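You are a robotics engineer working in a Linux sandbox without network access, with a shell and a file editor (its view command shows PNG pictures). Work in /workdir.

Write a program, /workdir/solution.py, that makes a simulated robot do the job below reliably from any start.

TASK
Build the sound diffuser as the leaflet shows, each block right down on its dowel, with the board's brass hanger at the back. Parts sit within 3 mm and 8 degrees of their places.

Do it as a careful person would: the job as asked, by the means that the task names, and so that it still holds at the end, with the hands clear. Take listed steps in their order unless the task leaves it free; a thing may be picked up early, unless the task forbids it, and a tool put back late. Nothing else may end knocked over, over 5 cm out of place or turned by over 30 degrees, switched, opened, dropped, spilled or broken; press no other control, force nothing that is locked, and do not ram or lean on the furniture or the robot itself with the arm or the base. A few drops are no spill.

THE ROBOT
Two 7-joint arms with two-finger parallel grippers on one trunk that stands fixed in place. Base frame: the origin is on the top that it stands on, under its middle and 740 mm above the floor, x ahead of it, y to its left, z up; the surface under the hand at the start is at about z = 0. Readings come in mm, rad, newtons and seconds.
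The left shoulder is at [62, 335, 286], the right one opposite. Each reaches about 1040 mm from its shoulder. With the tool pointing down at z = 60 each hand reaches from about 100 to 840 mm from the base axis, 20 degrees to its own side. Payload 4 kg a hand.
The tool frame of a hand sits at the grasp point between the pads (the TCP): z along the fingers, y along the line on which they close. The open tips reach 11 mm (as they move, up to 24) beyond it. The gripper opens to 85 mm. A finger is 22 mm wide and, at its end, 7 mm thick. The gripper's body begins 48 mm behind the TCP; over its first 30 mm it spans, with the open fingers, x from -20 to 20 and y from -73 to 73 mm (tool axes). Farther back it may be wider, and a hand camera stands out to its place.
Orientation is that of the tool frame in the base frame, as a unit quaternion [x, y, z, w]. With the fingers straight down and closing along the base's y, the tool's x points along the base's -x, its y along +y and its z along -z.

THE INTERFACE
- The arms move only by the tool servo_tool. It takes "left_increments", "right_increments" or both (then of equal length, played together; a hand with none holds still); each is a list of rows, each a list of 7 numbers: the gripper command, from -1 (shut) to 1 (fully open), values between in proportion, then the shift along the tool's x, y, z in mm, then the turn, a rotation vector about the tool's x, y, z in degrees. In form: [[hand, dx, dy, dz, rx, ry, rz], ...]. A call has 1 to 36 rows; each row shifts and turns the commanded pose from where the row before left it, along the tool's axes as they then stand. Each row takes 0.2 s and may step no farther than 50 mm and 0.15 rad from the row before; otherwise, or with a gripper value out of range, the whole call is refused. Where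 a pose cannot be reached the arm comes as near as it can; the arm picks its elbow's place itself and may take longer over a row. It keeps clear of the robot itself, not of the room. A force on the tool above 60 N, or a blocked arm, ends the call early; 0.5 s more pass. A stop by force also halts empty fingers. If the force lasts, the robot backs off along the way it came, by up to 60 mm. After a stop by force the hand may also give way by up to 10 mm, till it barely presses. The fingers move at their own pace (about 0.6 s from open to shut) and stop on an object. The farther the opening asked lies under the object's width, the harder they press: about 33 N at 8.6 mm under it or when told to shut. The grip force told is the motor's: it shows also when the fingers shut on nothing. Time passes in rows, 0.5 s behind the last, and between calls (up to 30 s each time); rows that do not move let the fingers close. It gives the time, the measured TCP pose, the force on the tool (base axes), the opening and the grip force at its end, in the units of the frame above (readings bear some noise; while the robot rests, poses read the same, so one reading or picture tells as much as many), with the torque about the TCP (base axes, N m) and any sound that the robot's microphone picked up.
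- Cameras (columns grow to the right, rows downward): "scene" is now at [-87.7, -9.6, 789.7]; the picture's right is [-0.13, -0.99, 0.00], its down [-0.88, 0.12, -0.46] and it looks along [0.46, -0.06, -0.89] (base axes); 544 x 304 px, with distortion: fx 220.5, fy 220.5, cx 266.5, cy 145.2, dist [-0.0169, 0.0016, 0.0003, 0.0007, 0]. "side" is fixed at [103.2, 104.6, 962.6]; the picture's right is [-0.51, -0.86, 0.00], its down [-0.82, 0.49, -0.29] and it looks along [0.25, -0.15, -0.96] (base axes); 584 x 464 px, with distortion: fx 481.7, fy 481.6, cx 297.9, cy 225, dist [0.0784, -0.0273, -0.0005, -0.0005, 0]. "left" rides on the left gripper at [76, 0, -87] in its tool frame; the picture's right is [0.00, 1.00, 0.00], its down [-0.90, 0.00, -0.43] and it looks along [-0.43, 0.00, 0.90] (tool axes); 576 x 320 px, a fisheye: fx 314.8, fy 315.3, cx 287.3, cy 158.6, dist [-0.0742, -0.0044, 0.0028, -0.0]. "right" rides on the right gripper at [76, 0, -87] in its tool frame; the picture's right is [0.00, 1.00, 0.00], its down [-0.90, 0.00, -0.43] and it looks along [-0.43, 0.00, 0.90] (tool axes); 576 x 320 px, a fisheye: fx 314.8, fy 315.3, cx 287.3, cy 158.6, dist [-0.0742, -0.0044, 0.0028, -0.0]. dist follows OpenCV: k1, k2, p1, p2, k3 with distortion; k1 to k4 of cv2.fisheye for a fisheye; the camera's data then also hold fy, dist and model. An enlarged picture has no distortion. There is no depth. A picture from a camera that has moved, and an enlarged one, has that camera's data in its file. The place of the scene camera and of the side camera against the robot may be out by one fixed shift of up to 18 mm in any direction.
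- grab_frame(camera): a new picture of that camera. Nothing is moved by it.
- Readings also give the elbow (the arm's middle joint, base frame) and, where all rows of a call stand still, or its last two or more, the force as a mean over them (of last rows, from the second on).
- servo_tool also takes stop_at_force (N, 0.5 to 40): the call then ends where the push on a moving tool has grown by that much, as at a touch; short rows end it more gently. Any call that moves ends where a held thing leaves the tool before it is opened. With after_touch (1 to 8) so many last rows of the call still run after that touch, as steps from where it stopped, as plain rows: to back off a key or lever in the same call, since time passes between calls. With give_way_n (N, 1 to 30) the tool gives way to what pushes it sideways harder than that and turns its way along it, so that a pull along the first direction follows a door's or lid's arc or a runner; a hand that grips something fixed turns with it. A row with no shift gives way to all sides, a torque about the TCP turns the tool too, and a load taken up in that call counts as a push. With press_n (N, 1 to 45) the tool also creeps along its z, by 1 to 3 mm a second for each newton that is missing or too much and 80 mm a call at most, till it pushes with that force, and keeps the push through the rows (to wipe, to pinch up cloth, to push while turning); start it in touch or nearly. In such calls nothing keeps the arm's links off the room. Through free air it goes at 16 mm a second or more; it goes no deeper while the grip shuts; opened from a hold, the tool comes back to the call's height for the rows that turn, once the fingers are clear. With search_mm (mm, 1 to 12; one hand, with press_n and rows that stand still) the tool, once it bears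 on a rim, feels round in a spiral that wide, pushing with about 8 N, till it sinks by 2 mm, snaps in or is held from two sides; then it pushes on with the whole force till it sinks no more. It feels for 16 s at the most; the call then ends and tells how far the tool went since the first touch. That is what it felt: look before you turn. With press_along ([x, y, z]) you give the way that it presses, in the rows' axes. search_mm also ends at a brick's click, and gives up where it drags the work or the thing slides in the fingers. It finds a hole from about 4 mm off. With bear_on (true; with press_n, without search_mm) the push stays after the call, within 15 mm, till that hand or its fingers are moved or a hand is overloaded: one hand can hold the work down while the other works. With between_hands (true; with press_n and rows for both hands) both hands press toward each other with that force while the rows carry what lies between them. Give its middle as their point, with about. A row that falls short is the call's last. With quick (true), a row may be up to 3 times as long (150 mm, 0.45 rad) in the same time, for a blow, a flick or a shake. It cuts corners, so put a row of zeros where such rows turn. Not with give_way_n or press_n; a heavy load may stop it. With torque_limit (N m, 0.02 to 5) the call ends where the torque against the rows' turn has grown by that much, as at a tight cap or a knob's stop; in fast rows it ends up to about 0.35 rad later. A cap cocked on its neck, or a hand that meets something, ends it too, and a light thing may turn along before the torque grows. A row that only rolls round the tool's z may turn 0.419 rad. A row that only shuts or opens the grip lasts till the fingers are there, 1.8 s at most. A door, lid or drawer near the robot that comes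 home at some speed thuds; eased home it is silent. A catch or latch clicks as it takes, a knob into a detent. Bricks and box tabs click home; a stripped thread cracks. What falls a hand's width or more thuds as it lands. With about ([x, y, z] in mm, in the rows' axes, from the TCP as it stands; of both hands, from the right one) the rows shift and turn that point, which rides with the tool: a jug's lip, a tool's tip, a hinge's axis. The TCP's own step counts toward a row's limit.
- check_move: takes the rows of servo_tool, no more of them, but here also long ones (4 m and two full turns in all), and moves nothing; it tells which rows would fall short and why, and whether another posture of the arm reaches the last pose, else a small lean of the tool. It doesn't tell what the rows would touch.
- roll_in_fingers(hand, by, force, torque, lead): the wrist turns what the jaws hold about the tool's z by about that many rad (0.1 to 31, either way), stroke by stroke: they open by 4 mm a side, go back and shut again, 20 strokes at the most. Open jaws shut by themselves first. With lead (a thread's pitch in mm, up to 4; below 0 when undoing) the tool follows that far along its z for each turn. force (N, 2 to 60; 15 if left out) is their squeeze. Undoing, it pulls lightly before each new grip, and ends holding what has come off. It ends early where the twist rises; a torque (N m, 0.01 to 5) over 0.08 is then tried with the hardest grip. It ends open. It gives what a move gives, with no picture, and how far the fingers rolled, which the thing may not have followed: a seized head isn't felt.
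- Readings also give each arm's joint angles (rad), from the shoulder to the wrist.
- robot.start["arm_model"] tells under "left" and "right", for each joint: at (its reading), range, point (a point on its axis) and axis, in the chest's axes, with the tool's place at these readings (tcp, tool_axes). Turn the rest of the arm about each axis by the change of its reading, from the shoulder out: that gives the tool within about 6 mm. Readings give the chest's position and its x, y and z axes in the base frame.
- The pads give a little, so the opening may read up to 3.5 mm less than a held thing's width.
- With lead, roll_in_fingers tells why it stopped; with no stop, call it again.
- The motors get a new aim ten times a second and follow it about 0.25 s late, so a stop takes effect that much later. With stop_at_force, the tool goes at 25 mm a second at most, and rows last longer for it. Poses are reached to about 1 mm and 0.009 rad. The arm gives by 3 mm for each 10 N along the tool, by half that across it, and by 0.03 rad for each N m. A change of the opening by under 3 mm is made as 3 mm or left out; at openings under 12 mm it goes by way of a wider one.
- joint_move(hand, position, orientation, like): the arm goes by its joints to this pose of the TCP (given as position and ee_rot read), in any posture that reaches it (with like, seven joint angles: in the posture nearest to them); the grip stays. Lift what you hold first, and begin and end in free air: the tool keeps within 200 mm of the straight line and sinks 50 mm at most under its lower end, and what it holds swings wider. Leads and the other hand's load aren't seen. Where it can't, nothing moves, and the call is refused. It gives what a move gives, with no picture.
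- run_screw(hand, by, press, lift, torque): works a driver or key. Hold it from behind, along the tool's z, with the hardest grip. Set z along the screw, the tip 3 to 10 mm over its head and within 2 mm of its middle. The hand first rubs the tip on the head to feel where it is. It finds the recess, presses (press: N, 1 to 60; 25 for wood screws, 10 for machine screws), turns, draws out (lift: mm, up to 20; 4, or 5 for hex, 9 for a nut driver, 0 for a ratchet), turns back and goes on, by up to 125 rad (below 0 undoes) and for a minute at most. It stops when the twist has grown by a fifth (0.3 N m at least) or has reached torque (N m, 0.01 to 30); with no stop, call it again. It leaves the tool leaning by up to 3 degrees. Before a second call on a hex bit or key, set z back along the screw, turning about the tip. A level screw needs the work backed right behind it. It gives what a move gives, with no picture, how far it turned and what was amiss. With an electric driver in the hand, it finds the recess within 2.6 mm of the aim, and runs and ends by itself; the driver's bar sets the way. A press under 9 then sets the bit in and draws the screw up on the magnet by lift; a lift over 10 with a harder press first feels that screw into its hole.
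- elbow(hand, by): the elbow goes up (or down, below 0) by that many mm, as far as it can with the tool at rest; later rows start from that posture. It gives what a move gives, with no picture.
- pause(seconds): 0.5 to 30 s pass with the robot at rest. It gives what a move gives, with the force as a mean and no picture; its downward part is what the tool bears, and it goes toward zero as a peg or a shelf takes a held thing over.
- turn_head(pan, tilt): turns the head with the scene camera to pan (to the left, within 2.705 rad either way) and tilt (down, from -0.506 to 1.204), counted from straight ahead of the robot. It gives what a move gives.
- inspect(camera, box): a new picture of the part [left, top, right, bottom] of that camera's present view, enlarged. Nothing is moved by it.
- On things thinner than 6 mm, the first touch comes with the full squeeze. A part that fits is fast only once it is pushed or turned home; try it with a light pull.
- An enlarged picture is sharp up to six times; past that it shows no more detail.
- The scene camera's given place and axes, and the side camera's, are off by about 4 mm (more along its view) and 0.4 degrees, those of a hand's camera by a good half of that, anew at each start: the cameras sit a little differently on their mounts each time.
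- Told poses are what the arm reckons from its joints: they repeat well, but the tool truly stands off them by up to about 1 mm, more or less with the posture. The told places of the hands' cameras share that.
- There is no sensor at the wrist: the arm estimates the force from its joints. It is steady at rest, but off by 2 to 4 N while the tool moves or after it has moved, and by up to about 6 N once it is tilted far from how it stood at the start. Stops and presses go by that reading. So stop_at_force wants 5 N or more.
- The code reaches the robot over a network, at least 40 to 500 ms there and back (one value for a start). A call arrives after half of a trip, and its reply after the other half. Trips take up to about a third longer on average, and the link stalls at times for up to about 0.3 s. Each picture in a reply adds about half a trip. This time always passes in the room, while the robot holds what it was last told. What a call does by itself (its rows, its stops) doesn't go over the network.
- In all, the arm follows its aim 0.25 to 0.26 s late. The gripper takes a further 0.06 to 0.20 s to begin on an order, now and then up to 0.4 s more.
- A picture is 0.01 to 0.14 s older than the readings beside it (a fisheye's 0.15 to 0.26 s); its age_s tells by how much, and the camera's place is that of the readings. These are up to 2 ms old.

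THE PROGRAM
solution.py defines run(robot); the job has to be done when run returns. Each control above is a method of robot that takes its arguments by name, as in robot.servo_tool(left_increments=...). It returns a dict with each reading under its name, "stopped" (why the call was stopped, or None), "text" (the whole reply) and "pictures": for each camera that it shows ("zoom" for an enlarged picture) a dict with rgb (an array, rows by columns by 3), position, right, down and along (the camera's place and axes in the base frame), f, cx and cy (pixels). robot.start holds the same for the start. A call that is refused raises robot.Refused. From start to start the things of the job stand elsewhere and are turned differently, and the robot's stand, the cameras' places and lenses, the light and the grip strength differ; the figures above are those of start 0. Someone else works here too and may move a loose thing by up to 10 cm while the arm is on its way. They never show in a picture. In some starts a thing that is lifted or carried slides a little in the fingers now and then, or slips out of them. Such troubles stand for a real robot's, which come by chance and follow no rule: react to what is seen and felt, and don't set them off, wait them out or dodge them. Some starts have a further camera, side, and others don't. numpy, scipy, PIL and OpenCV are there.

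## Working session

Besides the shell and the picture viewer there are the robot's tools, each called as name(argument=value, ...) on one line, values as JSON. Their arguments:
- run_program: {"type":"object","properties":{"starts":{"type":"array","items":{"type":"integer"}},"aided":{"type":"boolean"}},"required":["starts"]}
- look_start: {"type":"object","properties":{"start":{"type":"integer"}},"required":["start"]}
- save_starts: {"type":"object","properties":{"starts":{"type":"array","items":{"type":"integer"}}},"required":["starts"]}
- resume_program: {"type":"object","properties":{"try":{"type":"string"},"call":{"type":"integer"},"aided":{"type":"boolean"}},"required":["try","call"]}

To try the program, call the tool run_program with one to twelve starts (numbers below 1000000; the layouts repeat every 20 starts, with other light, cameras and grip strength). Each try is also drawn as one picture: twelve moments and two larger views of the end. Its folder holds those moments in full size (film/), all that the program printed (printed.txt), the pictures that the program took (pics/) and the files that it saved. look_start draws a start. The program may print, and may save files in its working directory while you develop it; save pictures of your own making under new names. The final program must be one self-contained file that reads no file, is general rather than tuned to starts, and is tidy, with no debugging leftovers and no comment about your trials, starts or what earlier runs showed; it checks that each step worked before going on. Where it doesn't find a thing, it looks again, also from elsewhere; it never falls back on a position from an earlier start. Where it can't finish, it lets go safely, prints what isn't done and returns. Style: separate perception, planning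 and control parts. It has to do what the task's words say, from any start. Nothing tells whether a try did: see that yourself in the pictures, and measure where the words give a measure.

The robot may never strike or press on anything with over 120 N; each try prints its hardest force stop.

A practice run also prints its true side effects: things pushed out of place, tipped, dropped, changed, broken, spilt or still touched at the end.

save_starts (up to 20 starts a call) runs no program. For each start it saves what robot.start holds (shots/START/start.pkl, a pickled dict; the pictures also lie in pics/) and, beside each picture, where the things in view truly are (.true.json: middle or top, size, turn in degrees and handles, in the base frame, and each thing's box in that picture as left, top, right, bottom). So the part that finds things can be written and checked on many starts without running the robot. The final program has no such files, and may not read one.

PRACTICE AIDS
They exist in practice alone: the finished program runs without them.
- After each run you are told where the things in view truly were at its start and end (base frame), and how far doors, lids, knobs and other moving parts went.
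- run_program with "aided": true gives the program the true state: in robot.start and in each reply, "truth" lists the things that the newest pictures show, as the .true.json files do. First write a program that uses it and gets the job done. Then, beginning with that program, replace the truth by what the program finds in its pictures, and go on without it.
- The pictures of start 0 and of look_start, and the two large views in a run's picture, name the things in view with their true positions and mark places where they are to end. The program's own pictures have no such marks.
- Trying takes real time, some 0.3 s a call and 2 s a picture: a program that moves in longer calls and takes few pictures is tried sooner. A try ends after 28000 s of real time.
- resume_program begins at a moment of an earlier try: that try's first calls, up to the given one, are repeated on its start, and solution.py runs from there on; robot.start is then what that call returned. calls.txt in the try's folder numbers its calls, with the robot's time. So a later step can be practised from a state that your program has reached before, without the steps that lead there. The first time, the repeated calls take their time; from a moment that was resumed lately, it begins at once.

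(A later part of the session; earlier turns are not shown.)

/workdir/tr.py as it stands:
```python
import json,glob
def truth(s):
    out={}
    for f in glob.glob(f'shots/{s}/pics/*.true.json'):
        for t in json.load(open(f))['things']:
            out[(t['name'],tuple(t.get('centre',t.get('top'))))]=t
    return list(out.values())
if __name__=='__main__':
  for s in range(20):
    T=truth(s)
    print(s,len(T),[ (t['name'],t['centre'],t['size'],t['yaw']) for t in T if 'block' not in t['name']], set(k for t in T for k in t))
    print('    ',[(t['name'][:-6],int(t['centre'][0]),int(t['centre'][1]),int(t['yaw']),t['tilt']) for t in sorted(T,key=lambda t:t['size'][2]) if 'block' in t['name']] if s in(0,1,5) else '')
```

run_program(starts=[12], aided=true)

```text
start 12: the program ran to its end; ended at 9 s after 12 calls; force stops 0; side effects: none; picture: runs/003_start12/film.png
truly, at the start (base frame, mm): dowel board middle [384.0, -30.0, 16.0], turned -2.0 degrees; short block middle [288.0, 206.0, 28.0], turned 90.0 degrees; tallest block middle [470.0, 213.0, 53.0], turned 58.0 degrees; shortest block middle [158.0, 166.0, 15.0], turned 96.0 degrees; tall block middle [368.0, 192.0, 40.0], turned 91.0 degrees; short block middle [197.0, 20.0, 28.0], turned -140.0 degrees; tall block middle [379.0, 125.0, 40.0], turned 88.0 degrees; shortest block middle [105.0, 6.0, 15.0], turned 116.0 degrees; tallest block middle [438.0, 140.0, 53.0], turned 92.0 degrees; short block middle [306.0, -195.0, 28.0], turned 83.0 degrees; tallest block middle [477.0, -184.0, 53.0], turned 87.0 degrees; shortest block middle [160.0, -122.0, 15.0], turned 64.0 degrees; tall block middle [378.0, -210.0, 40.0], turned 121.0 degrees; short block middle [319.0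, -286.0, 28.0], turned 90.0 degrees; tallest block middle [449.0, -246.0, 53.0], turned 115.0 degrees; shortest block middle [207.0, -191.0, 15.0], turned 100.0 degrees
truly, at the end (base frame, mm): dowel board middle [384.0, -30.0, 16.0], turned -2.0 degrees; short block middle [288.0, 206.0, 28.0], turned 90.0 degrees; tallest block middle [470.0, 213.0, 53.0], turned 58.0 degrees; shortest block middle [158.0, 166.0, 15.0], turned 96.0 degrees; tall block middle [368.0, 192.0, 40.0], turned 91.0 degrees; short block middle [197.0, 20.0, 28.0], turned -140.0 degrees; tall block middle [379.0, 125.0, 40.0], turned 88.0 degrees; shortest block middle [105.0, 6.0, 15.0], turned 116.0 degrees; tallest block middle [438.0, 140.0, 53.0], turned 92.0 degrees; short block middle [306.0, -195.0, 28.0], turned 83.0 degrees; tallest block middle [477.0, -184.0, 53.0], turned 87.0 degrees; shortest block middle [160.0, -122.0, 15.0], turned 64.0 degrees; tall block middle [378.0, -210.0, 40.0], turned 121.0 degrees; short block middle [319.0, -286.0, 28.0], turned 90.0 degrees; tallest block middle [449.0, -246.0, 53.0], turned 115.0 degrees; shortest block middle [207.0, -191.0, 15.0], turned 100.0 degrees
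62.3, 241.9]), 'right': array([-7.e-04,  1.e+00,  5.e-04]), 'down': array([9.013e-01, 4.000e-04, 4.331e-01]), 'along': array([ 4.331e-01,  7.000e-04, -9.013e-01]), 'f': 134.3, 'cx': 287.8, 'cy': 287.8, 'age_s': 0.208, 'rgb': (576, 576, 3)}
0.43 times; it has an f, cx and cy of its own
[{'name': 'dowel board', 'centre': [384.0, -30.0, 16.0], 'size': [230.0, 215.0, 31.0], 'yaw': -2.0, 'tilt': 0, 'foot_top_z': [0.0, 31.0]}, {'name': 'short block', 'centre': [288.0, 206.0, 28.0], 'size': [38.0, 38.0, 55.0], 'yaw': 90.0, 'tilt': 0, 'foot_top_z': [0.0, 55.0]}, {'name': 'tallest block', 'centre': [470.0, 213.0, 53.0], 'size': [38.0, 38.0, 105.0], 'yaw': 58.0, 'tilt': 0, 'foot_top_z': [0.0, 105.0]}, {'name': 'shortest block', 'centre': [158.0, 166.0, 15.0], 'size': [38.0, 38.0, 30.0], 'yaw': 96.0, 'tilt': 0, 'foot_top_z': [0.0, 30.0]}, {'name': 'tall block', 'centre': [368.0, 192.0, 40.0], 'size': [38.0, 38.0, 80.0], 'yaw': 91.0, 'tilt': 0, 'foot_top_z': [0.0, 80.0]}, {'name': 'short block', 'centre': [197.0, 20.0, 28.0], 'size': [38.0, 38.0, 55.0], 'yaw': -140.0, 'tilt': 0, 'foot_top_z': [0.0, 55.0]}, {'name': 'tall block', 'centre': [379.0, 125.0, 40.0], 'size': [38.0, 38.0, 80.0], 'yaw': 88.0, 'tilt': 0, 'foot_top_z': [0.0, 80.0]}, {'name': 'shortest block', 'centre': [105.0, 6.0, 15.0], 'size': [38.0, 38.0, 30.0], 'yaw': 116.0, 'tilt': 0, 'foot_top_z': [0.0, 30.0]}, {'name': 'tallest block', 'centre': [438.0, 140.0, 53.0], 'size': [38.0, 38.0, 105.0], 'yaw': 92.0, 'tilt': 0, 'foot_top_z': [0.0, 105.0]}, {'name': 'short block', 'centre': [306.0, -195.0, 28.0], 'size': [38.0, 38.0, 55.0], 'yaw': 83.0, 'tilt': 0, 'foot_top_z': [0.0, 55.0]}, {'name': 'tallest block', 'centre': [477.0, -184.0, 53.0], 'size': [38.0, 38.0, 105.0], 'yaw': 87.0, 'tilt': 0, 'foot_top_z': [0.0, 105.0]},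 {'name': 'shortest block', 'centre': [160.0, -122.0, 15.0], 'size': [38.0, 38.0, 30.0], 'yaw': 64.0, 'tilt': 0, 'foot_top_z': [0.0, 30.0]}, {'name': 'tall block', 'centre': [378.0, -210.0, 40.0], 'size': [38.0, 38.0, 80.0], 'yaw': 121.0, 'tilt': 0, 'foot_top_z': [0.0, 80.0]}, {'name': 'short block', 'centre': [319.0, -286.0, 28.0], 'size': [38.0, 38.0, 55.0], 'yaw': 90.0, 'tilt': 0, 'foot_top_z': [0.0, 55.0]}, {'name': 'tallest block', 'centre': [449.0, -246.0, 53.0], 'size': [38.0, 38.0, 105.0], 'yaw': 115.0, 'tilt': 0, 'foot_top_z': [0.0, 105.0]}, {'name': 'shortest block', 'centre': [207.0, -191.0, 15.0], 'size': [38.0, 38.0, 30.0], 'yaw': 100.0, 'tilt': 0, 'foot_top_z': [0.0, 30.0]}]
```

```bash
cd /workdir/runs/003_start12; ls . pics film; cut -c1-400 printed.txt | head -80; cat calls.txt
```

```text
.:
calls.txt
film
film.png
pics
printed.txt
solution.py

film:
00_0s.png
01_0s.png
02_0s.png
03_4s.png
04_4s.png
05_4s.png
06_4s.png
07_4s.png
08_4s.png
09_9s.png
10_9s.png
11_9s.png

pics:
000_left.json
000_left.png
000_right.json
000_right.png
000_scene.json
000_scene.png
000_side.json
000_side.png
003_scene.json
003_scene.png
004_zoom.json
004_zoom.png
005_zoom.json
005_zoom.png
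006_zoom.json
006_zoom.png
007_zoom.json
007_zoom.png
008_zoom.json
008_zoom.png
010_left.json
010_left.png
011_zoom.json
011_zoom.png
012_zoom.json
012_zoom.png
time_s: 2.2
left_position: [503.1, 322.2, 249.7]
left_ee_rot: [-0.001, 1.0, -0.001, 0.002]
left_ft_force: [0.7, -0.9, -1.1]
left_torque: [0.43, 0.06, 0.12]
left_opening: 85.0
left_finger_force: 0.1
left_joint angles: [-0.41, 0.442, -0.625, 1.576, 0.271, 1.208, 2.875]
left_elbow: [218.9, 406.3, 668.2]
right_position: [465.8, -280.6, 326.4]
right_ee_rot: [0.0, 1.0, 0.0, 0.0]
right_ft_force: [0.1, 0.2, 0.2]
right_torque: [-0.01, 0.02, -0.01]
right_opening: 85.0
right_finger_force: 0.0
right_joint angles: [-0.471, 0.34, -0.829, 1.497, 0.253, 1.412, 2.772]
right_elbow: [178.0, -397.9, 684.1]
left joints allow a turn about the tool's z of: [0.873, -6.283]
chest position: [0.0, 0.1, 285.9]
chest axes: [[1.0, 0.0, 0.0], [0.0, 1.0, 0.0], [0.0, 0.0, 1.0]]
head pan, tilt: [-0.403, 1.075]
[]
time_s: 3.6
left_position: [503.3, 321.9, 249.9]
left_ee_rot: [-0.001, 1.0, 0.001, 0.001]
left_ft_force: [0.8, -1.0, -1.0]
left_torque: [0.43, 0.02, 0.16]
left_opening: 85.0
left_finger_force: 0.0
left_joint angles: [-0.407, 0.443, -0.625, 1.574, 0.272, 1.211, 2.871]
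left_elbow: [220.0, 406.0, 667.9]
right_position: [465.8, -280.6, 326.5]
right_ee_rot: [0.0, 1.0, -0.001, 0.0]
right_ft_force: [0.1, 0.2, 0.1]
right_torque: [-0.01, 0.02, -0.01]
right_opening: 85.0
right_finger_force: 0.1
right_joint angles: [-0.471, 0.34, -0.829, 1.497, 0.253, 1.412, 2.772]
right_elbow: [178.0, -397.9, 684.1]
chest position: [0.0, 0.1, 285.9]
chest axes: [[1.0, 0.0, 0.0], [0.0, 1.0, 0.0], [0.0, 0.0, 1.0]]
head pan, tilt: [-0.099, 0.848]
[]
taken
{'position': array([-69.4,  -9.1, 809.3]), 'right': array([-0.0996, -0.995 ,  0.    ]), 'down': array([-0.7465,  0.0748, -0.6611]), 'along': array([ 0.6578, -0.0659, -0.7503]), 'f': 578.4, 'cx': 285.4, 'cy': 243.6, 'age_s': 0.039, 'rgb': (307, 544, 3)}
{'position': array([-69.4,  -9.1, 809.3]), 'right': array([-0.0996, -0.995 ,  0.    ]), 'down': array([-0.7465,  0.0748, -0.6611]), 'along': array([ 0.6578, -0.0659, -0.7503]), 'f': 1353.9, 'cx': 138.8, 'cy': 274.3, 'age_s': 0.024, 'rgb': (307, 544, 3)}
{'position': array([-69.4,  -9.1, 809.3]), 'right': array([-0.0996, -0.995 ,  0.    ]), 'down': array([-0.7465,  0.0748, -0.6611]), 'along': array([ 0.6578, -0.0659, -0.7503]), 'f': 1348.8, 'cx': 500.4, 'cy': 464.5, 'age_s': 0.036, 'rgb': (307, 544, 3)}
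{'position': array([-69.4,  -9.1, 809.3]), 'right': array([-0.0996, -0.995 ,  0.    ]), 'down': array([-0.7465,  0.0748, -0.6611]), 'along': array([ 0.6578, -0.0659, -0.7503]), 'f': 909.0, 'cx': 274.5, 'cy': -26.8, 'age_s': 0.028, 'rgb': (307, 544, 3)}
{'position': array([-69.4,  -9.1, 809.3]), 'right': array([-0.0996, -0.995 ,  0.    ]), 'down': array([-0.7465,  0.0748, -0.6611]), 'along': array([ 0.6578, -0.0659, -0.7503]), 'f': 906.6, 'cx': 68.1, 'cy': -31.1, 'age_s': 0.017, 'rgb': (307, 544, 3)}
4.56 times; it has an f, cx and cy of its own
{'position': array([347.7, 162.2, 241.9]), 'right': array([-7.e-04,  1.e+00,  5.e-04]), 'down': array([9.013e-01, 4.000e-04, 4.331e-01]), 'along': array([ 4.331e-01,  7.000e-04, -9.014e-01]), 'f': 552.8, 'cx': 281.1, 'cy': 318.7, 'age_s': 0.186, 'rgb': (576, 576, 3)}
{'position': array([347.7, 162.3, 241.9]), 'right': array([-7.e-04,  1.e+00,  5.e-04]), 'down': array([9.013e-01, 4.000e-04, 4.331e-01]), 'along': array([ 4.331e-01,  7.000e-04, -9.013e-01]), 'f': 134.3, 'cx': 287.8, 'cy': 287.8, 'age_s': 0.208, 'rgb': (576, 576, 3)}
0.43 times; it has an f, cx and cy of its own
[{'name': 'dowel board', 'centre': [384.0, -30.0, 16.0], 'size': [230.0, 215.0, 31.0], 'yaw': -2.0, 'tilt': 0, 'foot_top_z': [0.0, 31.0]}, {'name': 'short block', 'centre': [288.0, 206.0, 28.0], 'size': [38.0, 38.0, 55.0], 'yaw': 90.0, 'tilt': 0, 'foot_top_z': [0.0, 55.0]}, {'name': 'tallest block', 'centre': [470.0, 213.0, 53.0], 'size': [38.0, 38.0, 105.0], 'yaw': 58.0, 'tilt': 0, 'foot_top_z': 
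1 2.2 s servo_tool
2 3.6 s turn_head
3 3.8 s grab_frame
4 4.2 s inspect
5 4.5 s inspect
6 4.8 s inspect
7 5.0 s inspect
8 5.3 s inspect
9 7.9 s servo_tool
10 8.0 s grab_frame
11 8.3 s inspect
12 8.6 s inspect
```

```bash
cd /workdir; cat > mont.py <<'E'
import sys,cv2,numpy as np
def mont(ims,cols,out=None,scale=1):
    ims=[cv2.imread(i) if isinstance(i,str) else i for i in ims]
    if scale!=1: ims=[cv2.resize(i,None,fx=scale,fy=scale,interpolation=cv2.INTER_CUBIC if scale>1 else cv2.INTER_AREA) for i in ims]
    h=max(i.shape[0] for i in ims);w=max(i.shape[1] for i in ims)
    rows=(len(ims)+cols-1)//cols
    M=np.zeros((rows*h,cols*w,3),np.uint8)
    for k,i in enumerate(ims): M[k//cols*h:k//cols*h+i.shape[0],k%cols*w:k%cols*w+i.shape[1]]=i
    if out: cv2.imwrite(out,M)
    return M
if __name__=='__main__':
    mont(sys.argv[4:],int(sys.argv[2]),sys.argv[1],float(sys.argv[3]))
E
P=runs/003_start12/pics; python mont.py v/a.png 2 1.5 $P/004_zoom.png $P/005_zoom.png $P/006_zoom.png $P/007_zoom.png $P/008_zoom.png $P/010_left.png;  python mont.py v/b.png 2 1 $P/011_zoom.png $P/012_zoom.png
```

```text
(no output)
```

View /workdir/v/a.png

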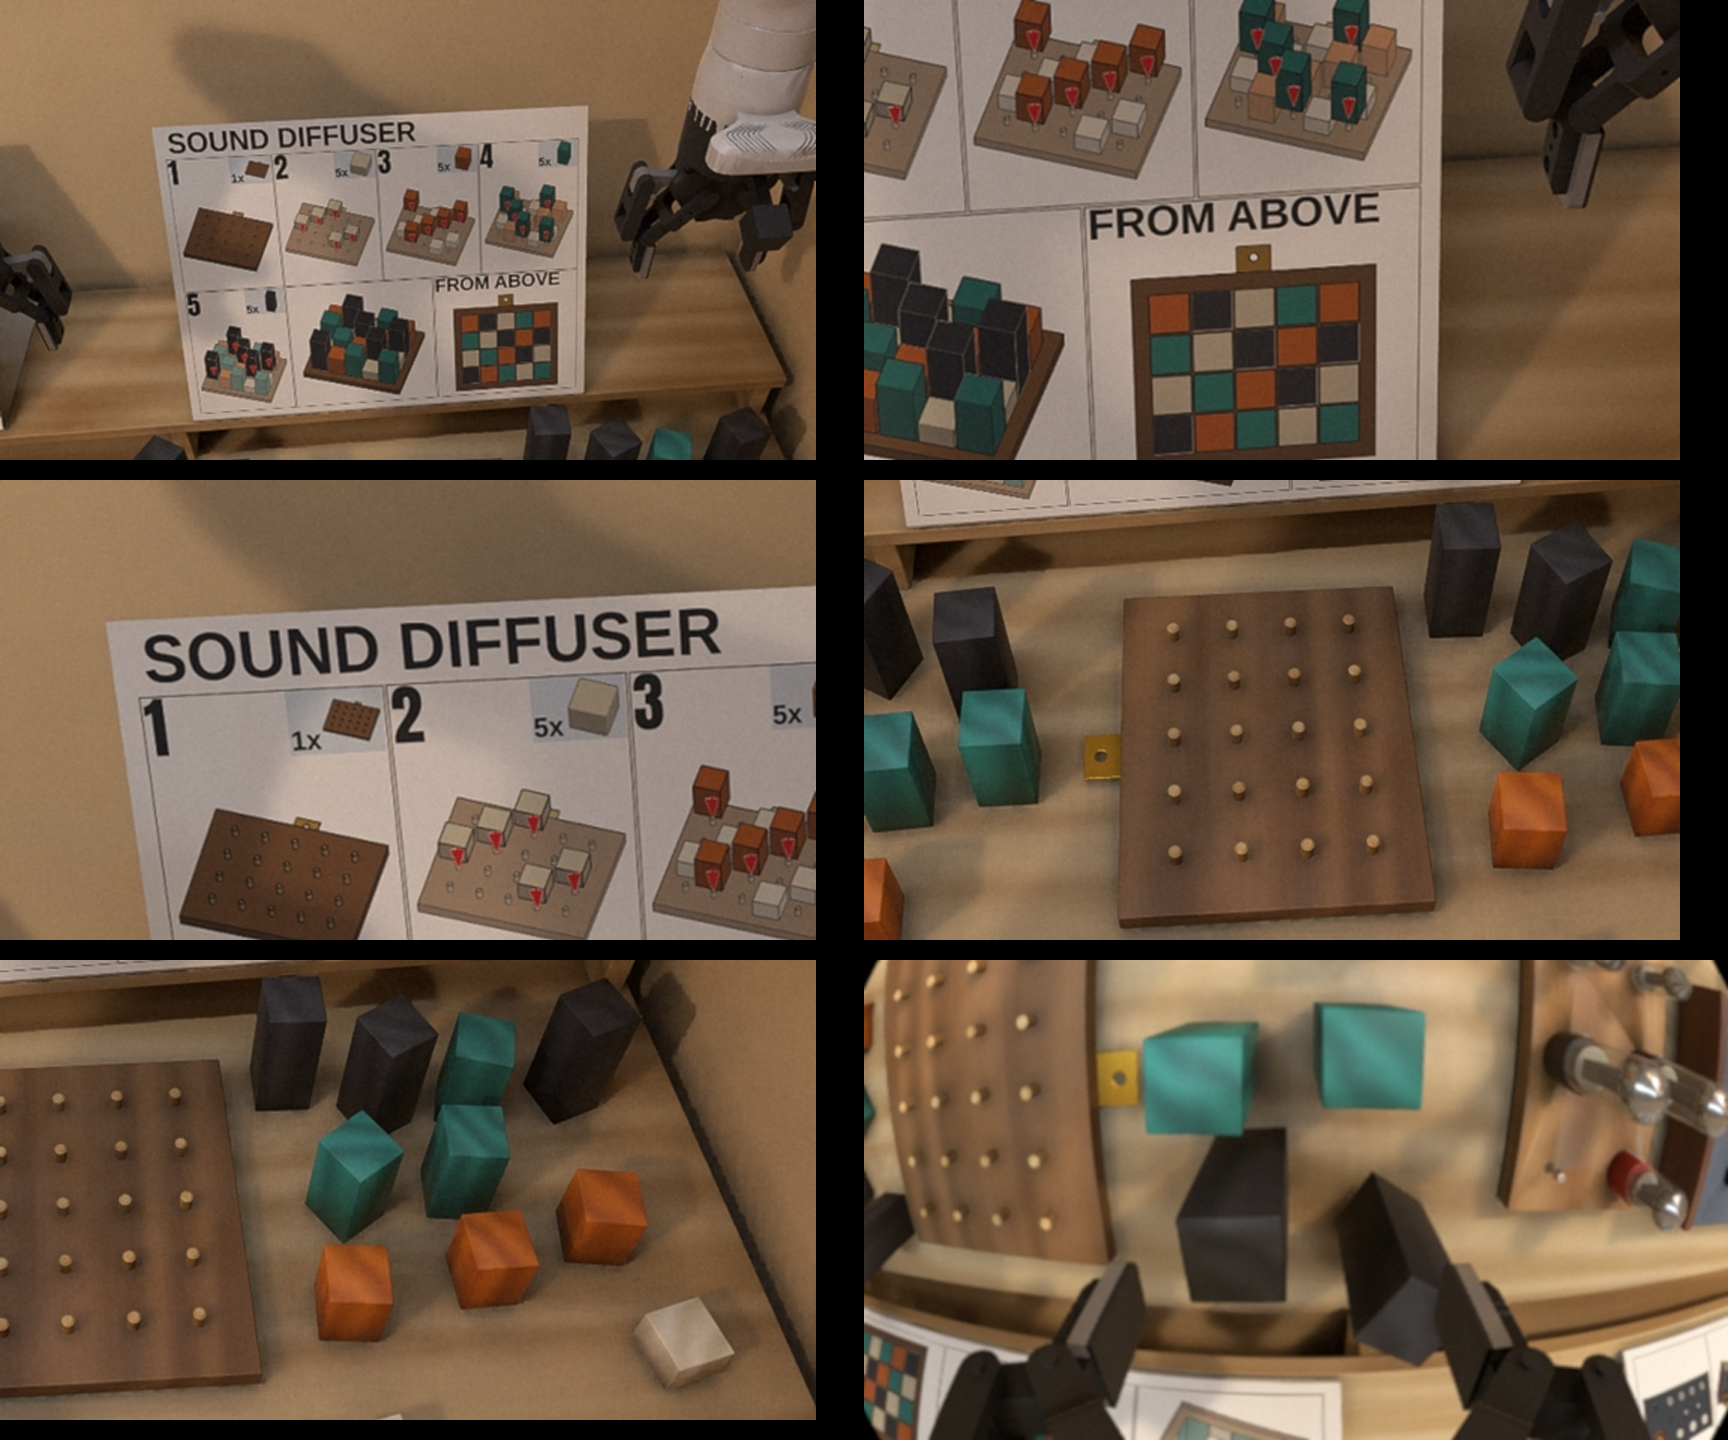

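View /workdir/v/b.png

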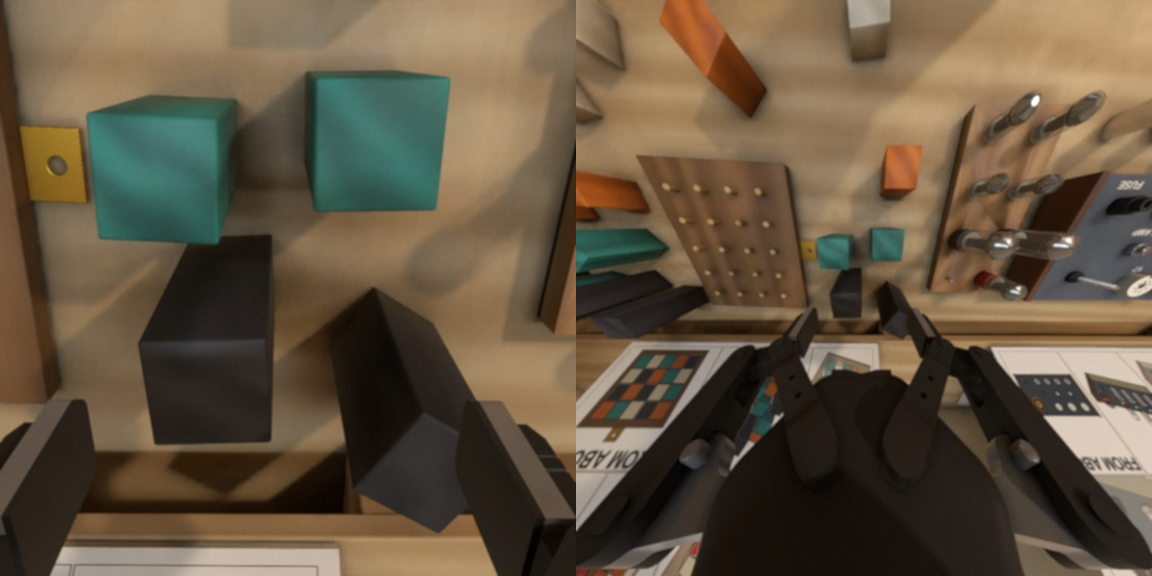

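View /workdir/runs/003_start12/film.png

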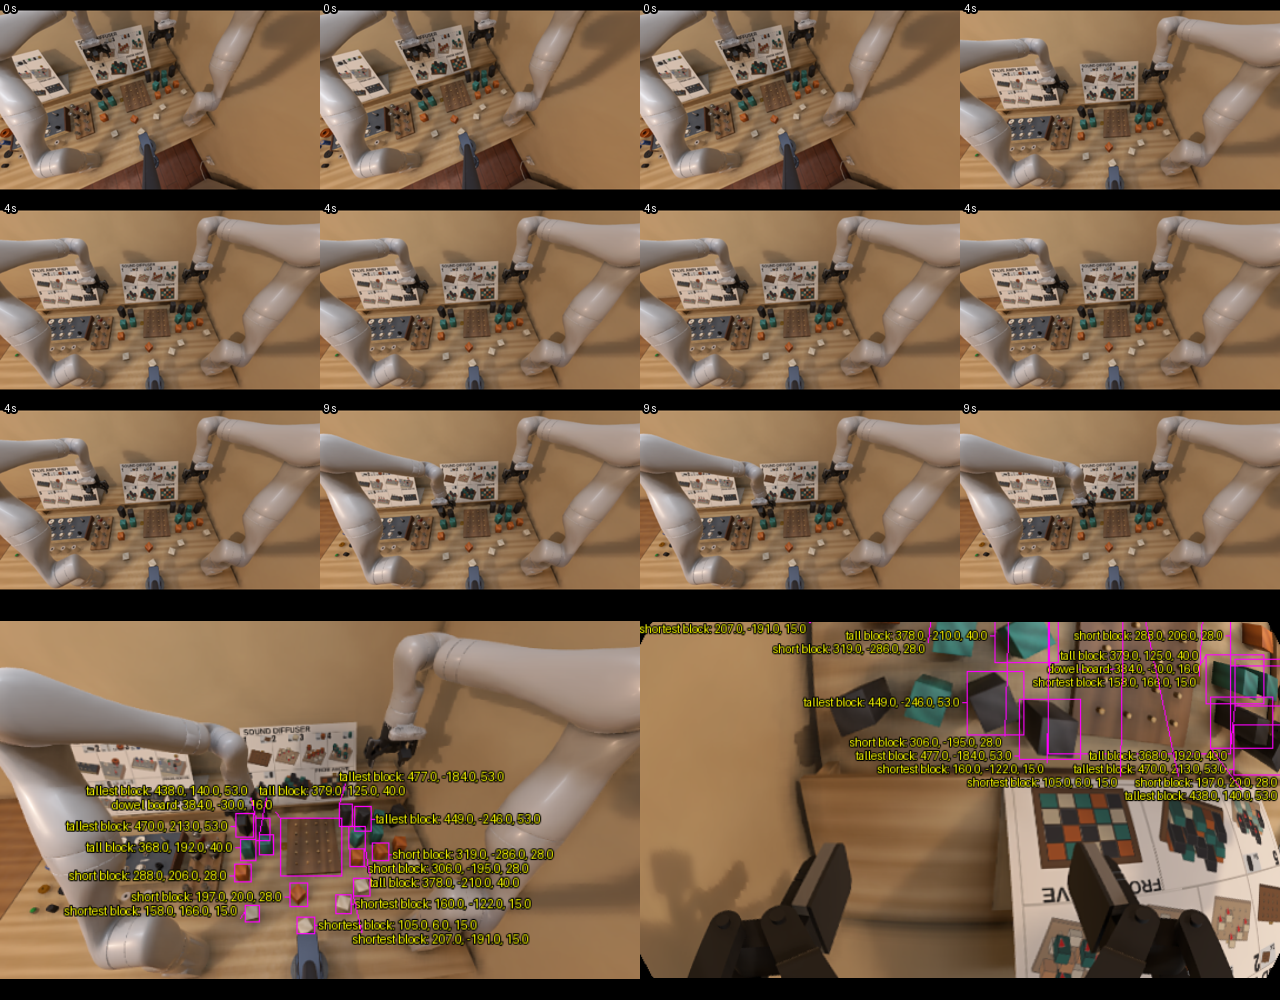

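```bash
cd /workdir; cat > kin.py <<'E'
import numpy as np
from scipy.spatial.transform import Rotation as Rot
def fk(m,q,chest=(0,0,285.8)):
    R=np.eye(3);t=np.zeros(3);P=[];A=[]
    for p,a,q0,qi in zip(m['point'],m['axis'],m['at'],q):
        p=np.array(p);a=np.array(a)/np.linalg.norm(a)
        P.append(R@p+t);A.append(R@a)
        r=Rot.from_rotvec(a*(qi-q0)).as_matrix()
        t=t+R@(p-r@p);R=R@r
    return np.array(P)+chest,np.array(A),R@m['tcp']+t+chest,R@np.array(m['tool_axes']).T
E
python -c "
import pickle,numpy as np
from kin import *
from tr import truth
np.set_printoptions(precision=2,suppress=True,linewidth=200)
for s in (0,5):
  d=pickle.load(open(f'shots/{s}/start.pkl','rb'))
  for h in ('left','right'):
    P,A,t,R=fk(d['arm_model'][h],np.zeros(7)); print(s,h); print(np.c_[P,A].T if s==0 else '',t,R.ravel())
for s in range(20):
  d=pickle.load(open(f'shots/{s}/start.pkl','rb'))
  T=truth(s); B=np.array([t['centre'][:2] for t in T if 'block' in t['name']])
  D=np.linalg.norm(B[:,None]-B,axis=2)+np.eye(len(B))*999
  print(s,d['right_joint angles'],d['right_elbow'],'minD',D.min().round(),[ (t['name'],t['yaw']) for t in T if 'block' in t['name'] and not 44<t['yaw']<136], d['pictures']['left']['f'])
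"
```

```text
0 left
[[  60.     60.01   59.95   59.95   59.97   60.     60.08]
 [ 330.    335.42  341.73  335.36  329.    328.84  328.65]
 [ 157.5   285.8   496.21  706.58  915.08 1020.99 1188.39]
 [   0.     -0.     -0.     -0.      0.     -0.      0.  ]
 [   0.      1.      0.      1.     -0.      1.      0.  ]
 [  -1.      0.      1.      0.      1.     -0.      1.  ]] [  60.1   328.65 1330.49] [-1.  0.  0. -0. -1.  0.  0.  0.  1.]
0 right
[[  60.     59.97   60.     59.98   59.93   59.96   59.87]
 [-330.   -335.38 -341.7  -335.4  -329.02 -328.81 -328.6 ]
 [ 157.5   285.8   496.23  706.63  915.08 1020.97 1188.47]
 [   0.      0.      0.     -0.      0.      0.      0.  ]
 [   0.      1.      0.      1.      0.      1.     -0.  ]
 [   1.      0.     -1.     -0.     -1.     -0.     -1.  ]] [  59.82 -328.56 1330.47] [-1.  0. -0. -0. -1.  0. -0.  0.  1.]
5 left
 [  60.07  328.66 1330.4 ] [-1.  0.  0. -0. -1.  0.  0.  0.  1.]
5 right
 [  59.98 -328.72 1330.36] [-1. -0.  0.  0. -1.  0.  0.  0.  1.]
0 [0.963, 0.469, 1.37, 1.854, -0.49, 1.229, -2.58] [180.0, -175.2, 658.0] minD 58.0 [] 314.8
1 [-2.236, -0.777, -1.281, 1.655, -0.749, 1.71, -2.211] [237.1, -88.1, 582.0] minD 62.0 [] 314.8
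2 [0.016, 0.412, 0.681, 1.587, -0.271, 1.239, -2.429] [232.0, -333.8, 670.1] minD 58.0 [] 314.8
3 [-1.895, -0.698, -1.101, 1.756, -0.62, 1.716, -2.335] [139.1, -67.0, 604.0] minD 61.0 [] 314.8
4 [0.543, 0.546, 1.0, 1.485, -0.463, 1.363, -2.655] [254.9, -222.0, 642.9] minD 60.0 [('short block', -73.0)] 314.8
5 [-2.231, -0.789, -1.321, 1.705, -0.763, 1.649, -2.21] [238.0, -84.0, 578.0] minD 60.0 [('short block', -117.0)] 314.8
6 [0.316, 0.284, 0.915, 1.801, -0.246, 1.176, -2.464] [180.1, -299.1, 687.9] minD 64.0 [] 314.8
7 [0.504, 0.421, 1.045, 1.684, -0.38, 1.262, -2.52] [218.9, -252.0, 668.0] minD 62.0 [('tall block', 143.0)] 314.8
8 [0.627, 0.316, 1.051, 1.669, -0.281, 1.321, -2.667] [175.1, -257.0, 684.1] minD 57.0 [] 314.8
9 [0.443, 0.396, 1.019, 1.772, -0.365, 1.18, -2.456] [214.9, -266.1, 672.0] minD 58.0 [('short block', 40.0)] 314.8
10 [-0.482, 0.422, 0.255, 1.477, -0.108, 1.257, -2.393] [211.1, -416.0, 668.8] minD 58.0 [] 314.8
11 [0.243, 0.457, 0.88, 1.573, -0.361, 1.285, -2.452] [245.8, -292.0, 661.0] minD 62.0 [] 314.8
12 [-0.471, 0.34, -0.829, 1.499, 0.253, 1.412, 2.772] [178.0, -397.9, 684.1] minD 61.0 [('short block', -140.0)] 314.8
13 [-0.456, 0.333, -0.757, 1.602, 0.236, 1.3, 2.805] [176.9, -395.1, 684.9] minD 65.0 [('shortest block', 5.0), ('tallest block', -61.0)] 314.8
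14 [-0.562, 0.209, -1.002, 1.689, 0.18, 1.34, 2.67] [124.9, -381.0, 698.8] minD 62.0 [] 314.8
15 [-1.922, -0.784, -1.152, 1.712, -0.716, 1.758, -2.388] [155.0, -43.9, 580.1] minD 58.0 [] 314.8
16 [0.485, 0.45, 0.941, 1.658, -0.384, 1.232, -2.604] [229.9, -248.9, 662.0] minD 57.0 [] 314.8
17 [-0.635, 0.222, -1.114, 1.611, 0.201, 1.433, 2.646] [125.0, -388.9, 697.9] minD 61.0 [] 314.8
18 [0.665, 0.532, 1.323, 1.452, -0.517, 1.55, -2.508] [237.9, -202.8, 645.0] minD 64.0 [('tall block', -115.0), ('tall block', -170.0)] 314.8
19 [0.449, 0.291, 0.988, 1.557, -0.248, 1.424, -2.587] [177.0, -283.0, 687.0] minD 62.0 [] 314.8
```

```bash
cd /workdir; cat > lib0.py <<'E'
import numpy as np, cv2, pickle, time
from scipy.spatial.transform import Rotation as Rot
np.set_printoptions(precision=2,suppress=True,linewidth=200)
def wrap(a,p=2*np.pi): return (a+p/2)%p-p/2
def down(psi):
    c,s=np.cos(psi),np.sin(psi); return np.array([[c,s,0],[s,-c,0],[0,0,-1.]])
class Arm:
    def __init__(s,robot,name):
        s.robot=robot;s.name=name;s.r=robot.start;s.g=1.
        s.base=np.array([60,330. if name=='left' else -330.])
    @property
    def p(s): return np.array(s.r[s.name+'_position'])
    @property
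    def R(s): return Rot.from_quat(s.r[s.name+'_ee_rot']).as_matrix()
    @property
    def psi(s): return np.arctan2(s.R[1,0],s.R[0,0])
    def az(s,p): return np.arctan2(p[1]-s.base[1],p[0]-s.base[0])
    def rows(s,poses,g=None):
        if g is not None: s.g=g
        p,R=s.p,s.R;rows=[]
        for p2,R2 in poses:
            rows.append([s.g,*(R.T@(p2-p)),*np.degrees(Rot.from_matrix(R.T@R2).as_rotvec())]);p,R=p2,R2
        return [[float(x) for x in r] for r in rows]
    def play(s,rows,**k):
        s.r=s.robot.servo_tool(**{s.name+'_increments':rows},**k); return s.r
    def move(s,p,psi=None,g=None,step=40,rstep=.14,still=0,**k):
        p=np.array(p,float);p0=s.p
        if psi is None: psi=s.psi
        a0=s.az(p0)+wrap(s.psi-s.az(p0)); a1=s.az(p)+wrap(psi-s.az(p))
        n=int(max(1,np.ceil(np.linalg.norm(p-p0)/step),np.ceil(abs(a1-a0)/rstep)))
        P=[(p0+(p-p0)*i/n,down(a0+(a1-a0)*i/n)) for i in range(1,n+1)]
        P+=[P[-1]]*still
        for i in range(0,len(P),36): s.play(s.rows(P[i:i+36],g),**k)
        s.tp=p;s.tpsi=psi
        return s.r
    def grip(s,w):
        s.g=float(np.clip(w/42.5-1,-1,1)); return s.play([[s.g,0,0,0,0,0,0]])
    def say(s,t=''):
        n=s.name;r=s.r
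        tilt=np.degrees(s.R[:2,2])
        print(t,'t',r['time_s'],'p',s.p,'err',s.p-s.tp,'dpsi %.2f'%np.degrees(wrap(s.psi-s.tpsi)),'tilt',tilt,'F',r[n+'_ft_force'],'open',r[n+'_opening'],r[n+'_finger_force'],'q',r[n+'_joint angles'],r['stopped'] or '')
        ex=[l for l in r['text'].split('\n') if not l.startswith(('left','right','chest','head','time'))]
        if ex: print('     ',ex)
E
cat lib0.py > solution.py; cat >> solution.py <<'E'
def run(robot):
    L=Arm(robot,'left'); t0=time.time()
    L.move([400,0,250],np.pi);L.say()
    L.r=robot.elbow(hand='left',by=100);L.say('elbow')
    for p,psi in (([200,-150,200],-90),([350,-100,200],0),([400,200,200],90),([400,200,200],-90),([250,100,200],0),([400,-200,200],-90),([230,105,200],0)):
        L.move(p,np.radians(psi));L.say()
    L.r=robot.pause(seconds=1);L.say('pause')
    L.play([[1,0,0,0,0,0,0]]*2);L.say('still')
    L.move(L.tp,L.tpsi);L.say('again')
    L.move(L.tp,L.tpsi);L.say('again')
    print(time.time()-t0)
    for w in (0,38,48,60,85):
        L.move([230,105,40],0);L.grip(w);L.say('grip')
        robot.inspect(camera='left',box=[150,100,430,320])
        L.move([230,105,5],0,step=2,stop_at_force=6);L.say('touch')
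    L.move([230,105,200],0,g=60/42.5-1)
    c=np.array([384,-30.])-12.5*np.array([np.sin(np.radians(2)),1])
    psi=np.radians(-2)
    L.move([*c,200],psi);L.say()
    robot.inspect(camera='left',box=[130,0,450,320])
    L.move([*c,70],psi);L.say()
    robot.inspect(camera='left',box=[130,0,450,320])
    L.move([*c,30],psi,step=2,stop_at_force=6);L.say('board touch')
    z=L.p[2]+2.5
    L.move([*c,z],psi);L.say()
    L.grip(0);L.say('gripped')
    robot.inspect(camera='left',box=[130,0,450,320])
    L.move([*c,z+125],psi,step=15,still=3);L.say('lifted')
    robot.inspect(camera='scene',box=[170,70,330,180])
    L.move([330,-35,z+125],psi,step=15)
    L.move([330,-35,z+125],psi-np.radians(88),rstep=.08);L.say('turned')
    L.move([372,-35,z+125],step=15)
    L.move([372,-35,z+10],step=15)
    L.move([372,-35,z-10],step=2,stop_at_force=10);L.say('down')
    L.grip(60)
    L.move([372,-35,200]);L.say()
    robot.inspect(camera='left',box=[130,0,450,320])
    print(time.time()-t0)
E
```

```text
(no output)
```

run_program(starts=[12], aided=true)

```text
start 12: the program ran to its end; ended at 96 s after 52 calls; force stops 0; side effects: none; picture: runs/004_start12/film.png
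truly, at the start (base frame, mm): dowel board middle [384.0, -30.0, 16.0], turned -2.0 degrees; short block middle [288.0, 206.0, 28.0], turned 90.0 degrees; tallest block middle [470.0, 213.0, 53.0], turned 58.0 degrees; shortest block middle [158.0, 166.0, 15.0], turned 96.0 degrees; tall block middle [368.0, 192.0, 40.0], turned 91.0 degrees; short block middle [197.0, 20.0, 28.0], turned -140.0 degrees; tall block middle [379.0, 125.0, 40.0], turned 88.0 degrees; shortest block middle [105.0, 6.0, 15.0], turned 116.0 degrees; tallest block middle [438.0, 140.0, 53.0], turned 92.0 degrees; short block middle [306.0, -195.0, 28.0], turned 83.0 degrees; tallest block middle [477.0, -184.0, 53.0], turned 87.0 degrees; shortest block middle [160.0, -122.0, 15.0], turned 64.0 degrees; tall block middle [378.0, -210.0, 40.0], turned 121.0 degrees; short block middle [319.0, -286.0, 28.0], turned 90.0 degrees; tallest block middle [449.0, -246.0, 53.0], turned 115.0 degrees; shortest block middle [207.0, -191.0, 15.0], turned 100.0 degrees
truly, at the end (base frame, mm): dowel board middle [384.0, -35.0, 16.0], turned -90.0 degrees; short block middle [288.0, 206.0, 28.0], turned 90.0 degrees; tallest block middle [470.0, 213.0, 53.0], turned 58.0 degrees; shortest block middle [158.0, 166.0, 15.0], turned 96.0 degrees; tall block middle [368.0, 192.0, 40.0], turned 91.0 degrees; short block middle [197.0, 20.0, 28.0], turned -140.0 degrees; tall block middle [379.0, 125.0, 40.0], turned 88.0 degrees; shortest block middle [105.0, 6.0, 15.0], turned 116.0 degrees; tallest block middle [438.0, 140.0, 53.0], turned 92.0 degrees; short block middle [306.0, -195.0, 28.0], turned 83.0 degrees; tallest block middle [477.0, -184.0, 53.0], turned 87.0 degrees; shortest block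 middle [160.0, -122.0, 15.0], turned 64.0 degrees; tall block middle [378.0, -210.0, 40.0], turned 121.0 degrees; short block middle [319.0, -286.0, 28.0], turned 90.0 degrees; tallest block middle [449.0, -246.0, 53.0], turned 115.0 degrees; shortest block middle [207.0, -191.0, 15.0], turned 100.0 degrees
ked; the commanded pose now lies on the row's line, as far along as the tool got
      ["stopped in row 18 (left hand): the force on the tool changed by as much as was asked; the commanded pose now lies on the row's line, as far along as the tool got"]
 t 66.7 p [384.3 -42.8 198.4] err [ 0.74 -0.3  -1.6 ] dpsi -0.18 tilt [-0.45  0.47] F [-0.3, 0.2, 0.5] open 59.5 0.1 q [0.724, 0.55, -0.204, 1.487, 0.115, 1.127, -0.913] 
 t 68.5 p [383.3 -43.   70.2] err [-0.26 -0.5   0.2 ] dpsi -0.06 tilt [ 0.22 -0.35] F [-0.8, -1.0, -0.8] open 59.5 0.0 q [0.75, 0.717, -0.164, 1.662, 0.154, 0.77, -0.948] 
board touch t 73.7 p [383.3 -43.4  37. ] err [-0.26 -0.9   7.  ] dpsi 0.17 tilt [0.12 0.11] F [-0.4, -0.6, 0.1] open 59.5 0.0 q [0.763, 0.778, -0.147, 1.674, 0.162, 0.7, -0.962] stopped in row 21 (left hand): the force on the tool changed by as much as was asked; the commanded pose now lies on the row's line, as far along as the tool got
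      ["stopped in row 21 (left hand): the force on the tool changed by as much as was asked; the commanded pose now lies on the row's line, as far along as the tool got"]
 t 74.6 p [383.9 -42.3  39. ] err [ 0.34  0.2  -0.5 ] dpsi 0.17 tilt [0.12 0.11] F [-0.2, -0.6, -0.8] open 59.5 0.0 q [0.761, 0.773, -0.147, 1.676, 0.162, 0.705, -0.96] 
gripped t 76.4 p [383.9 -42.   39.2] err [ 0.34  0.5  -0.3 ] dpsi 0.05 tilt [-0.   -0.23] F [-0.8, -2.0, -0.3] open 47.9 34.6 q [0.754, 0.773, -0.152, 1.677, 0.161, 0.702, -0.951] 
lifted t 79.8 p [383.5 -43.4 164.2] err [-0.06 -0.9  -0.3 ] dpsi -0.06 tilt [-0.23  0.  ] F [-0.2, -0.3, -5.3] open 47.9 34.7 q [0.738, 0.583, -0.182, 1.55, 0.113, 1.023, -0.915] 
turned t 86.2 p [330.2 -35.3 164.1] err [ 0.2 -0.3 -0.4] dpsi 0.16 tilt [-0.    0.32] F [0.3, -0.1, -4.5] open 47.9 35.2 q [0.555, 0.569, -0.574, 1.681, 0.358, 1.002, 0.314] 
down t 92.5 p [372.1 -34.8  39.7] err [ 0.1  0.2 10.2] dpsi -0.08 tilt [-0.24 -0.08] F [0.1, 0.8, -4.3] open 47.9 34.3 q [0.56, 0.808, -0.473, 1.716, 0.504, 0.742, 0.281] stopped in row 9 (left hand): the force on the tool changed by as much as was asked; the commanded pose now lies on the row's line, as far along as the tool got
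      ["stopped in row 9 (left hand): the force on the tool changed by as much as was asked; the commanded pose now lies on the row's line, as far along as the tool got"]
 t 95.4 p [371.  -34.9 199.9] err [-1.   0.1 -0.1] dpsi 0.08 tilt [0.32 0.16] F [0.2, 0.7, -0.9] open 60.5 0.1 q [0.494, 0.574, -0.593, 1.543, 0.347, 1.131, 0.407] 
74.49182343482971
```

```bash
cd /workdir; grep -v '^      \[' runs/004_start12/printed.txt | cut -c1-190 | head -26; python mont.py v/a.png 5 0.65 runs/004_start12/pics/*zoom.png
```

```text
 t 2.0 p [399.5  -0.2 250.5] err [-0.5 -0.2  0.5] dpsi 0.11 tilt [0.23 0.  ] F [-0.2, -0.1, -1.5] open 85.0 0.1 q [0.379, 0.511, -0.625, 1.468, 0.309, 1.257, 2.103] 
elbow t 3.3 p [400.    0.  250.3] err [0.  0.  0.3] dpsi 0.11 tilt [0.11 0.  ] F [-0.6, -0.5, -1.0] open 85.0 0.0 q [0.49, 0.476, -0.431, 1.471, 0.206, 1.237, 2.192] 
 t 6.5 p [ 198.8 -149.6  199.9] err [-1.2  0.4 -0.1] dpsi 0.16 tilt [ 0.08 -0.08] F [-0.6, 0.9, -0.3] open 85.0 0.0 q [1.23, 0.543, -0.091, 1.482, 0.052, 1.117, 0.237] 
 t 9.6 p [ 350.8 -100.8  199.3] err [ 0.8 -0.8 -0.7] dpsi -0.34 tilt [-0.11  0.23] F [-0.6, -1.6, -0.5] open 85.0 0.1 q [1.162, 0.597, 0.318, 1.407, -0.192, 1.173, -0.815] 
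 t 12.7 p [399.2 200.5 199.6] err [-0.8  0.5 -0.4] dpsi 0.00 tilt [-0.24 -0.08] F [-0.3, -1.3, 0.2] open 85.0 0.0 q [0.993, 0.316, 0.813, 1.953, -0.278, 0.988, -1.621] 
 t 18.0 p [399.7 200.2 199.8] err [-0.3  0.2 -0.2] dpsi -0.32 tilt [ 0.32 -0.16] F [0.0, -1.0, -0.2] open 85.0 0.1 q [0.482, 0.255, 0.147, 1.941, -0.044, 0.944, 1.264] 
 t 21.2 p [250.5  99.  200.3] err [ 0.5 -1.   0.3] dpsi 0.34 tilt [0. 0.] F [0.3, 0.2, -0.5] open 85.0 0.1 q [1.016, 0.12, 0.155, 2.115, -0.024, 0.909, -0.853] 
 t 25.4 p [ 399.4 -200.3  198.5] err [-0.6 -0.3 -1.5] dpsi 0.08 tilt [-0.16  0.32] F [-0.2, 0.0, -0.8] open 85.0 0.1 q [0.817, 0.922, -0.515, 0.845, 0.407, 1.459, 0.372] 
 t 28.6 p [231.  106.4 199.5] err [ 1.   1.4 -0.5] dpsi 0.11 tilt [ 0.11 -0.23] F [0.0, -1.2, -1.2] open 85.0 0.1 q [0.661, 0.093, -0.269, 2.155, 0.031, 0.894, -0.951] 
pause t 30.3 p [231.2 105.9 199.4] err [ 1.2  0.9 -0.6] dpsi -0.11 tilt [ 0.11 -0.11] F [0.1, -1.4, -1.3] open 85.0 0.0 q [0.663, 0.094, -0.271, 2.152, 0.033, 0.895, -0.953] 
still t 31.4 p [231.2 105.9 199.5] err [ 1.2  0.9 -0.5] dpsi -0.11 tilt [ 0.11 -0.11] F [0.1, -1.3, -1.3] open 85.0 0.1 q [0.663, 0.094, -0.271, 2.152, 0.033, 0.895, -0.953] 
again t 32.3 p [229.7 105.1 199.3] err [-0.3  0.1 -0.7] dpsi -0.11 tilt [ 0.11 -0.11] F [-0.1, -0.9, -0.9] open 85.0 0.1 q [0.668, 0.094, -0.272, 2.152, 0.035, 0.895, -0.958] 
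again t 33.2 p [230.1 104.9 200.6] err [ 0.1 -0.1  0.6] dpsi -0.11 tilt [-0.34  0.11] F [0.2, -0.4, -1.1] open 85.0 0.1 q [0.665, 0.098, -0.272, 2.143, 0.03, 0.908, -0.951] 
18.37778639793396
grip t 36.4 p [230.6 104.4  39.6] err [ 0.6 -0.6 -0.4] dpsi 0.34 tilt [ 0.11 -0.11] F [-0.4, -0.8, 0.8] open 0.0 27.1 q [0.826, 0.513, -0.122, 2.381, 0.239, 0.255, -1.168] 
touch t 39.5 p [230.6 104.2  23.9] err [ 0.6 -0.8 18.9] dpsi -0.23 tilt [-0.   -0.11] F [0.5, 0.2, 1.4] open 0.0 27.0 q [0.85, 0.565, -0.089, 2.389, 0.253, 0.194, -1.171] stopped in row 11 (
grip t 41.7 p [229.8 105.4  39.8] err [-0.2  0.4 -0.2] dpsi 0.34 tilt [0. 0.] F [-0.2, 0.0, 0.5] open 38.1 0.1 q [0.827, 0.511, -0.12, 2.382, 0.234, 0.257, -1.162] 
touch t 45.1 p [229.6 104.9  22.6] err [-0.4 -0.1 17.6] dpsi 0.34 tilt [0. 0.] F [-0.7, 0.0, 0.4] open 38.1 0.1 q [0.857, 0.567, -0.084, 2.393, 0.244, 0.187, -1.173] stopped in row 12 (left 
grip t 47.1 p [230.7 105.7  39.8] err [ 0.7  0.7 -0.2] dpsi -0.23 tilt [ 0. -0.] F [1.1, -1.2, 0.0] open 47.9 0.1 q [0.826, 0.511, -0.119, 2.382, 0.232, 0.255, -1.15] 
touch t 50.5 p [230.3 105.2  21.2] err [ 0.3  0.2 16.2] dpsi -0.23 tilt [-0.   -0.11] F [0.0, -1.2, 1.0] open 47.9 0.6 q [0.857, 0.572, -0.08, 2.395, 0.244, 0.18, -1.161] stopped in row 12 (
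grip t 52.6 p [229.8 105.6  40.2] err [-0.2  0.6  0.2] dpsi -0.23 tilt [0.23 0.34] F [0.2, -1.2, 0.6] open 59.8 0.0 q [0.845, 0.51, -0.106, 2.379, 0.229, 0.264, -1.155] 
touch t 56.3 p [230.3 104.9  18.8] err [ 0.3 -0.1 13.8] dpsi -0.23 tilt [-0.   -0.11] F [0.5, -0.9, 2.2] open 59.8 0.2 q [0.864, 0.581, -0.073, 2.395, 0.239, 0.169, -1.157] stopped in row 13
grip t 58.5 p [229.7 105.4  40.3] err [-0.3  0.4  0.3] dpsi 0.46 tilt [-0.34  0.11] F [-0.4, -1.5, -0.2] open 84.7 0.1 q [0.826, 0.511, -0.119, 2.379, 0.213, 0.264, -1.141] 
touch t 63.0 p [229.8 105.2  10.8] err [-0.2  0.2  5.8] dpsi -0.11 tilt [ 0.23 -0.11] F [0.1, -1.6, 0.7] open 85.0 0.3 q [0.881, 0.607, -0.052, 2.403, 0.236, 0.133, -1.155] stopped in row 18
 t 66.7 p [384.3 -42.8 198.4] err [ 0.74 -0.3  -1.6 ] dpsi -0.18 tilt [-0.45  0.47] F [-0.3, 0.2, 0.5] open 59.5 0.1 q [0.724, 0.55, -0.204, 1.487, 0.115, 1.127, -0.913] 
 t 68.5 p [383.3 -43.   70.2] err [-0.26 -0.5   0.2 ] dpsi -0.06 tilt [ 0.22 -0.35] F [-0.8, -1.0, -0.8] open 59.5 0.0 q [0.75, 0.717, -0.164, 1.662, 0.154, 0.77, -0.948] 
```

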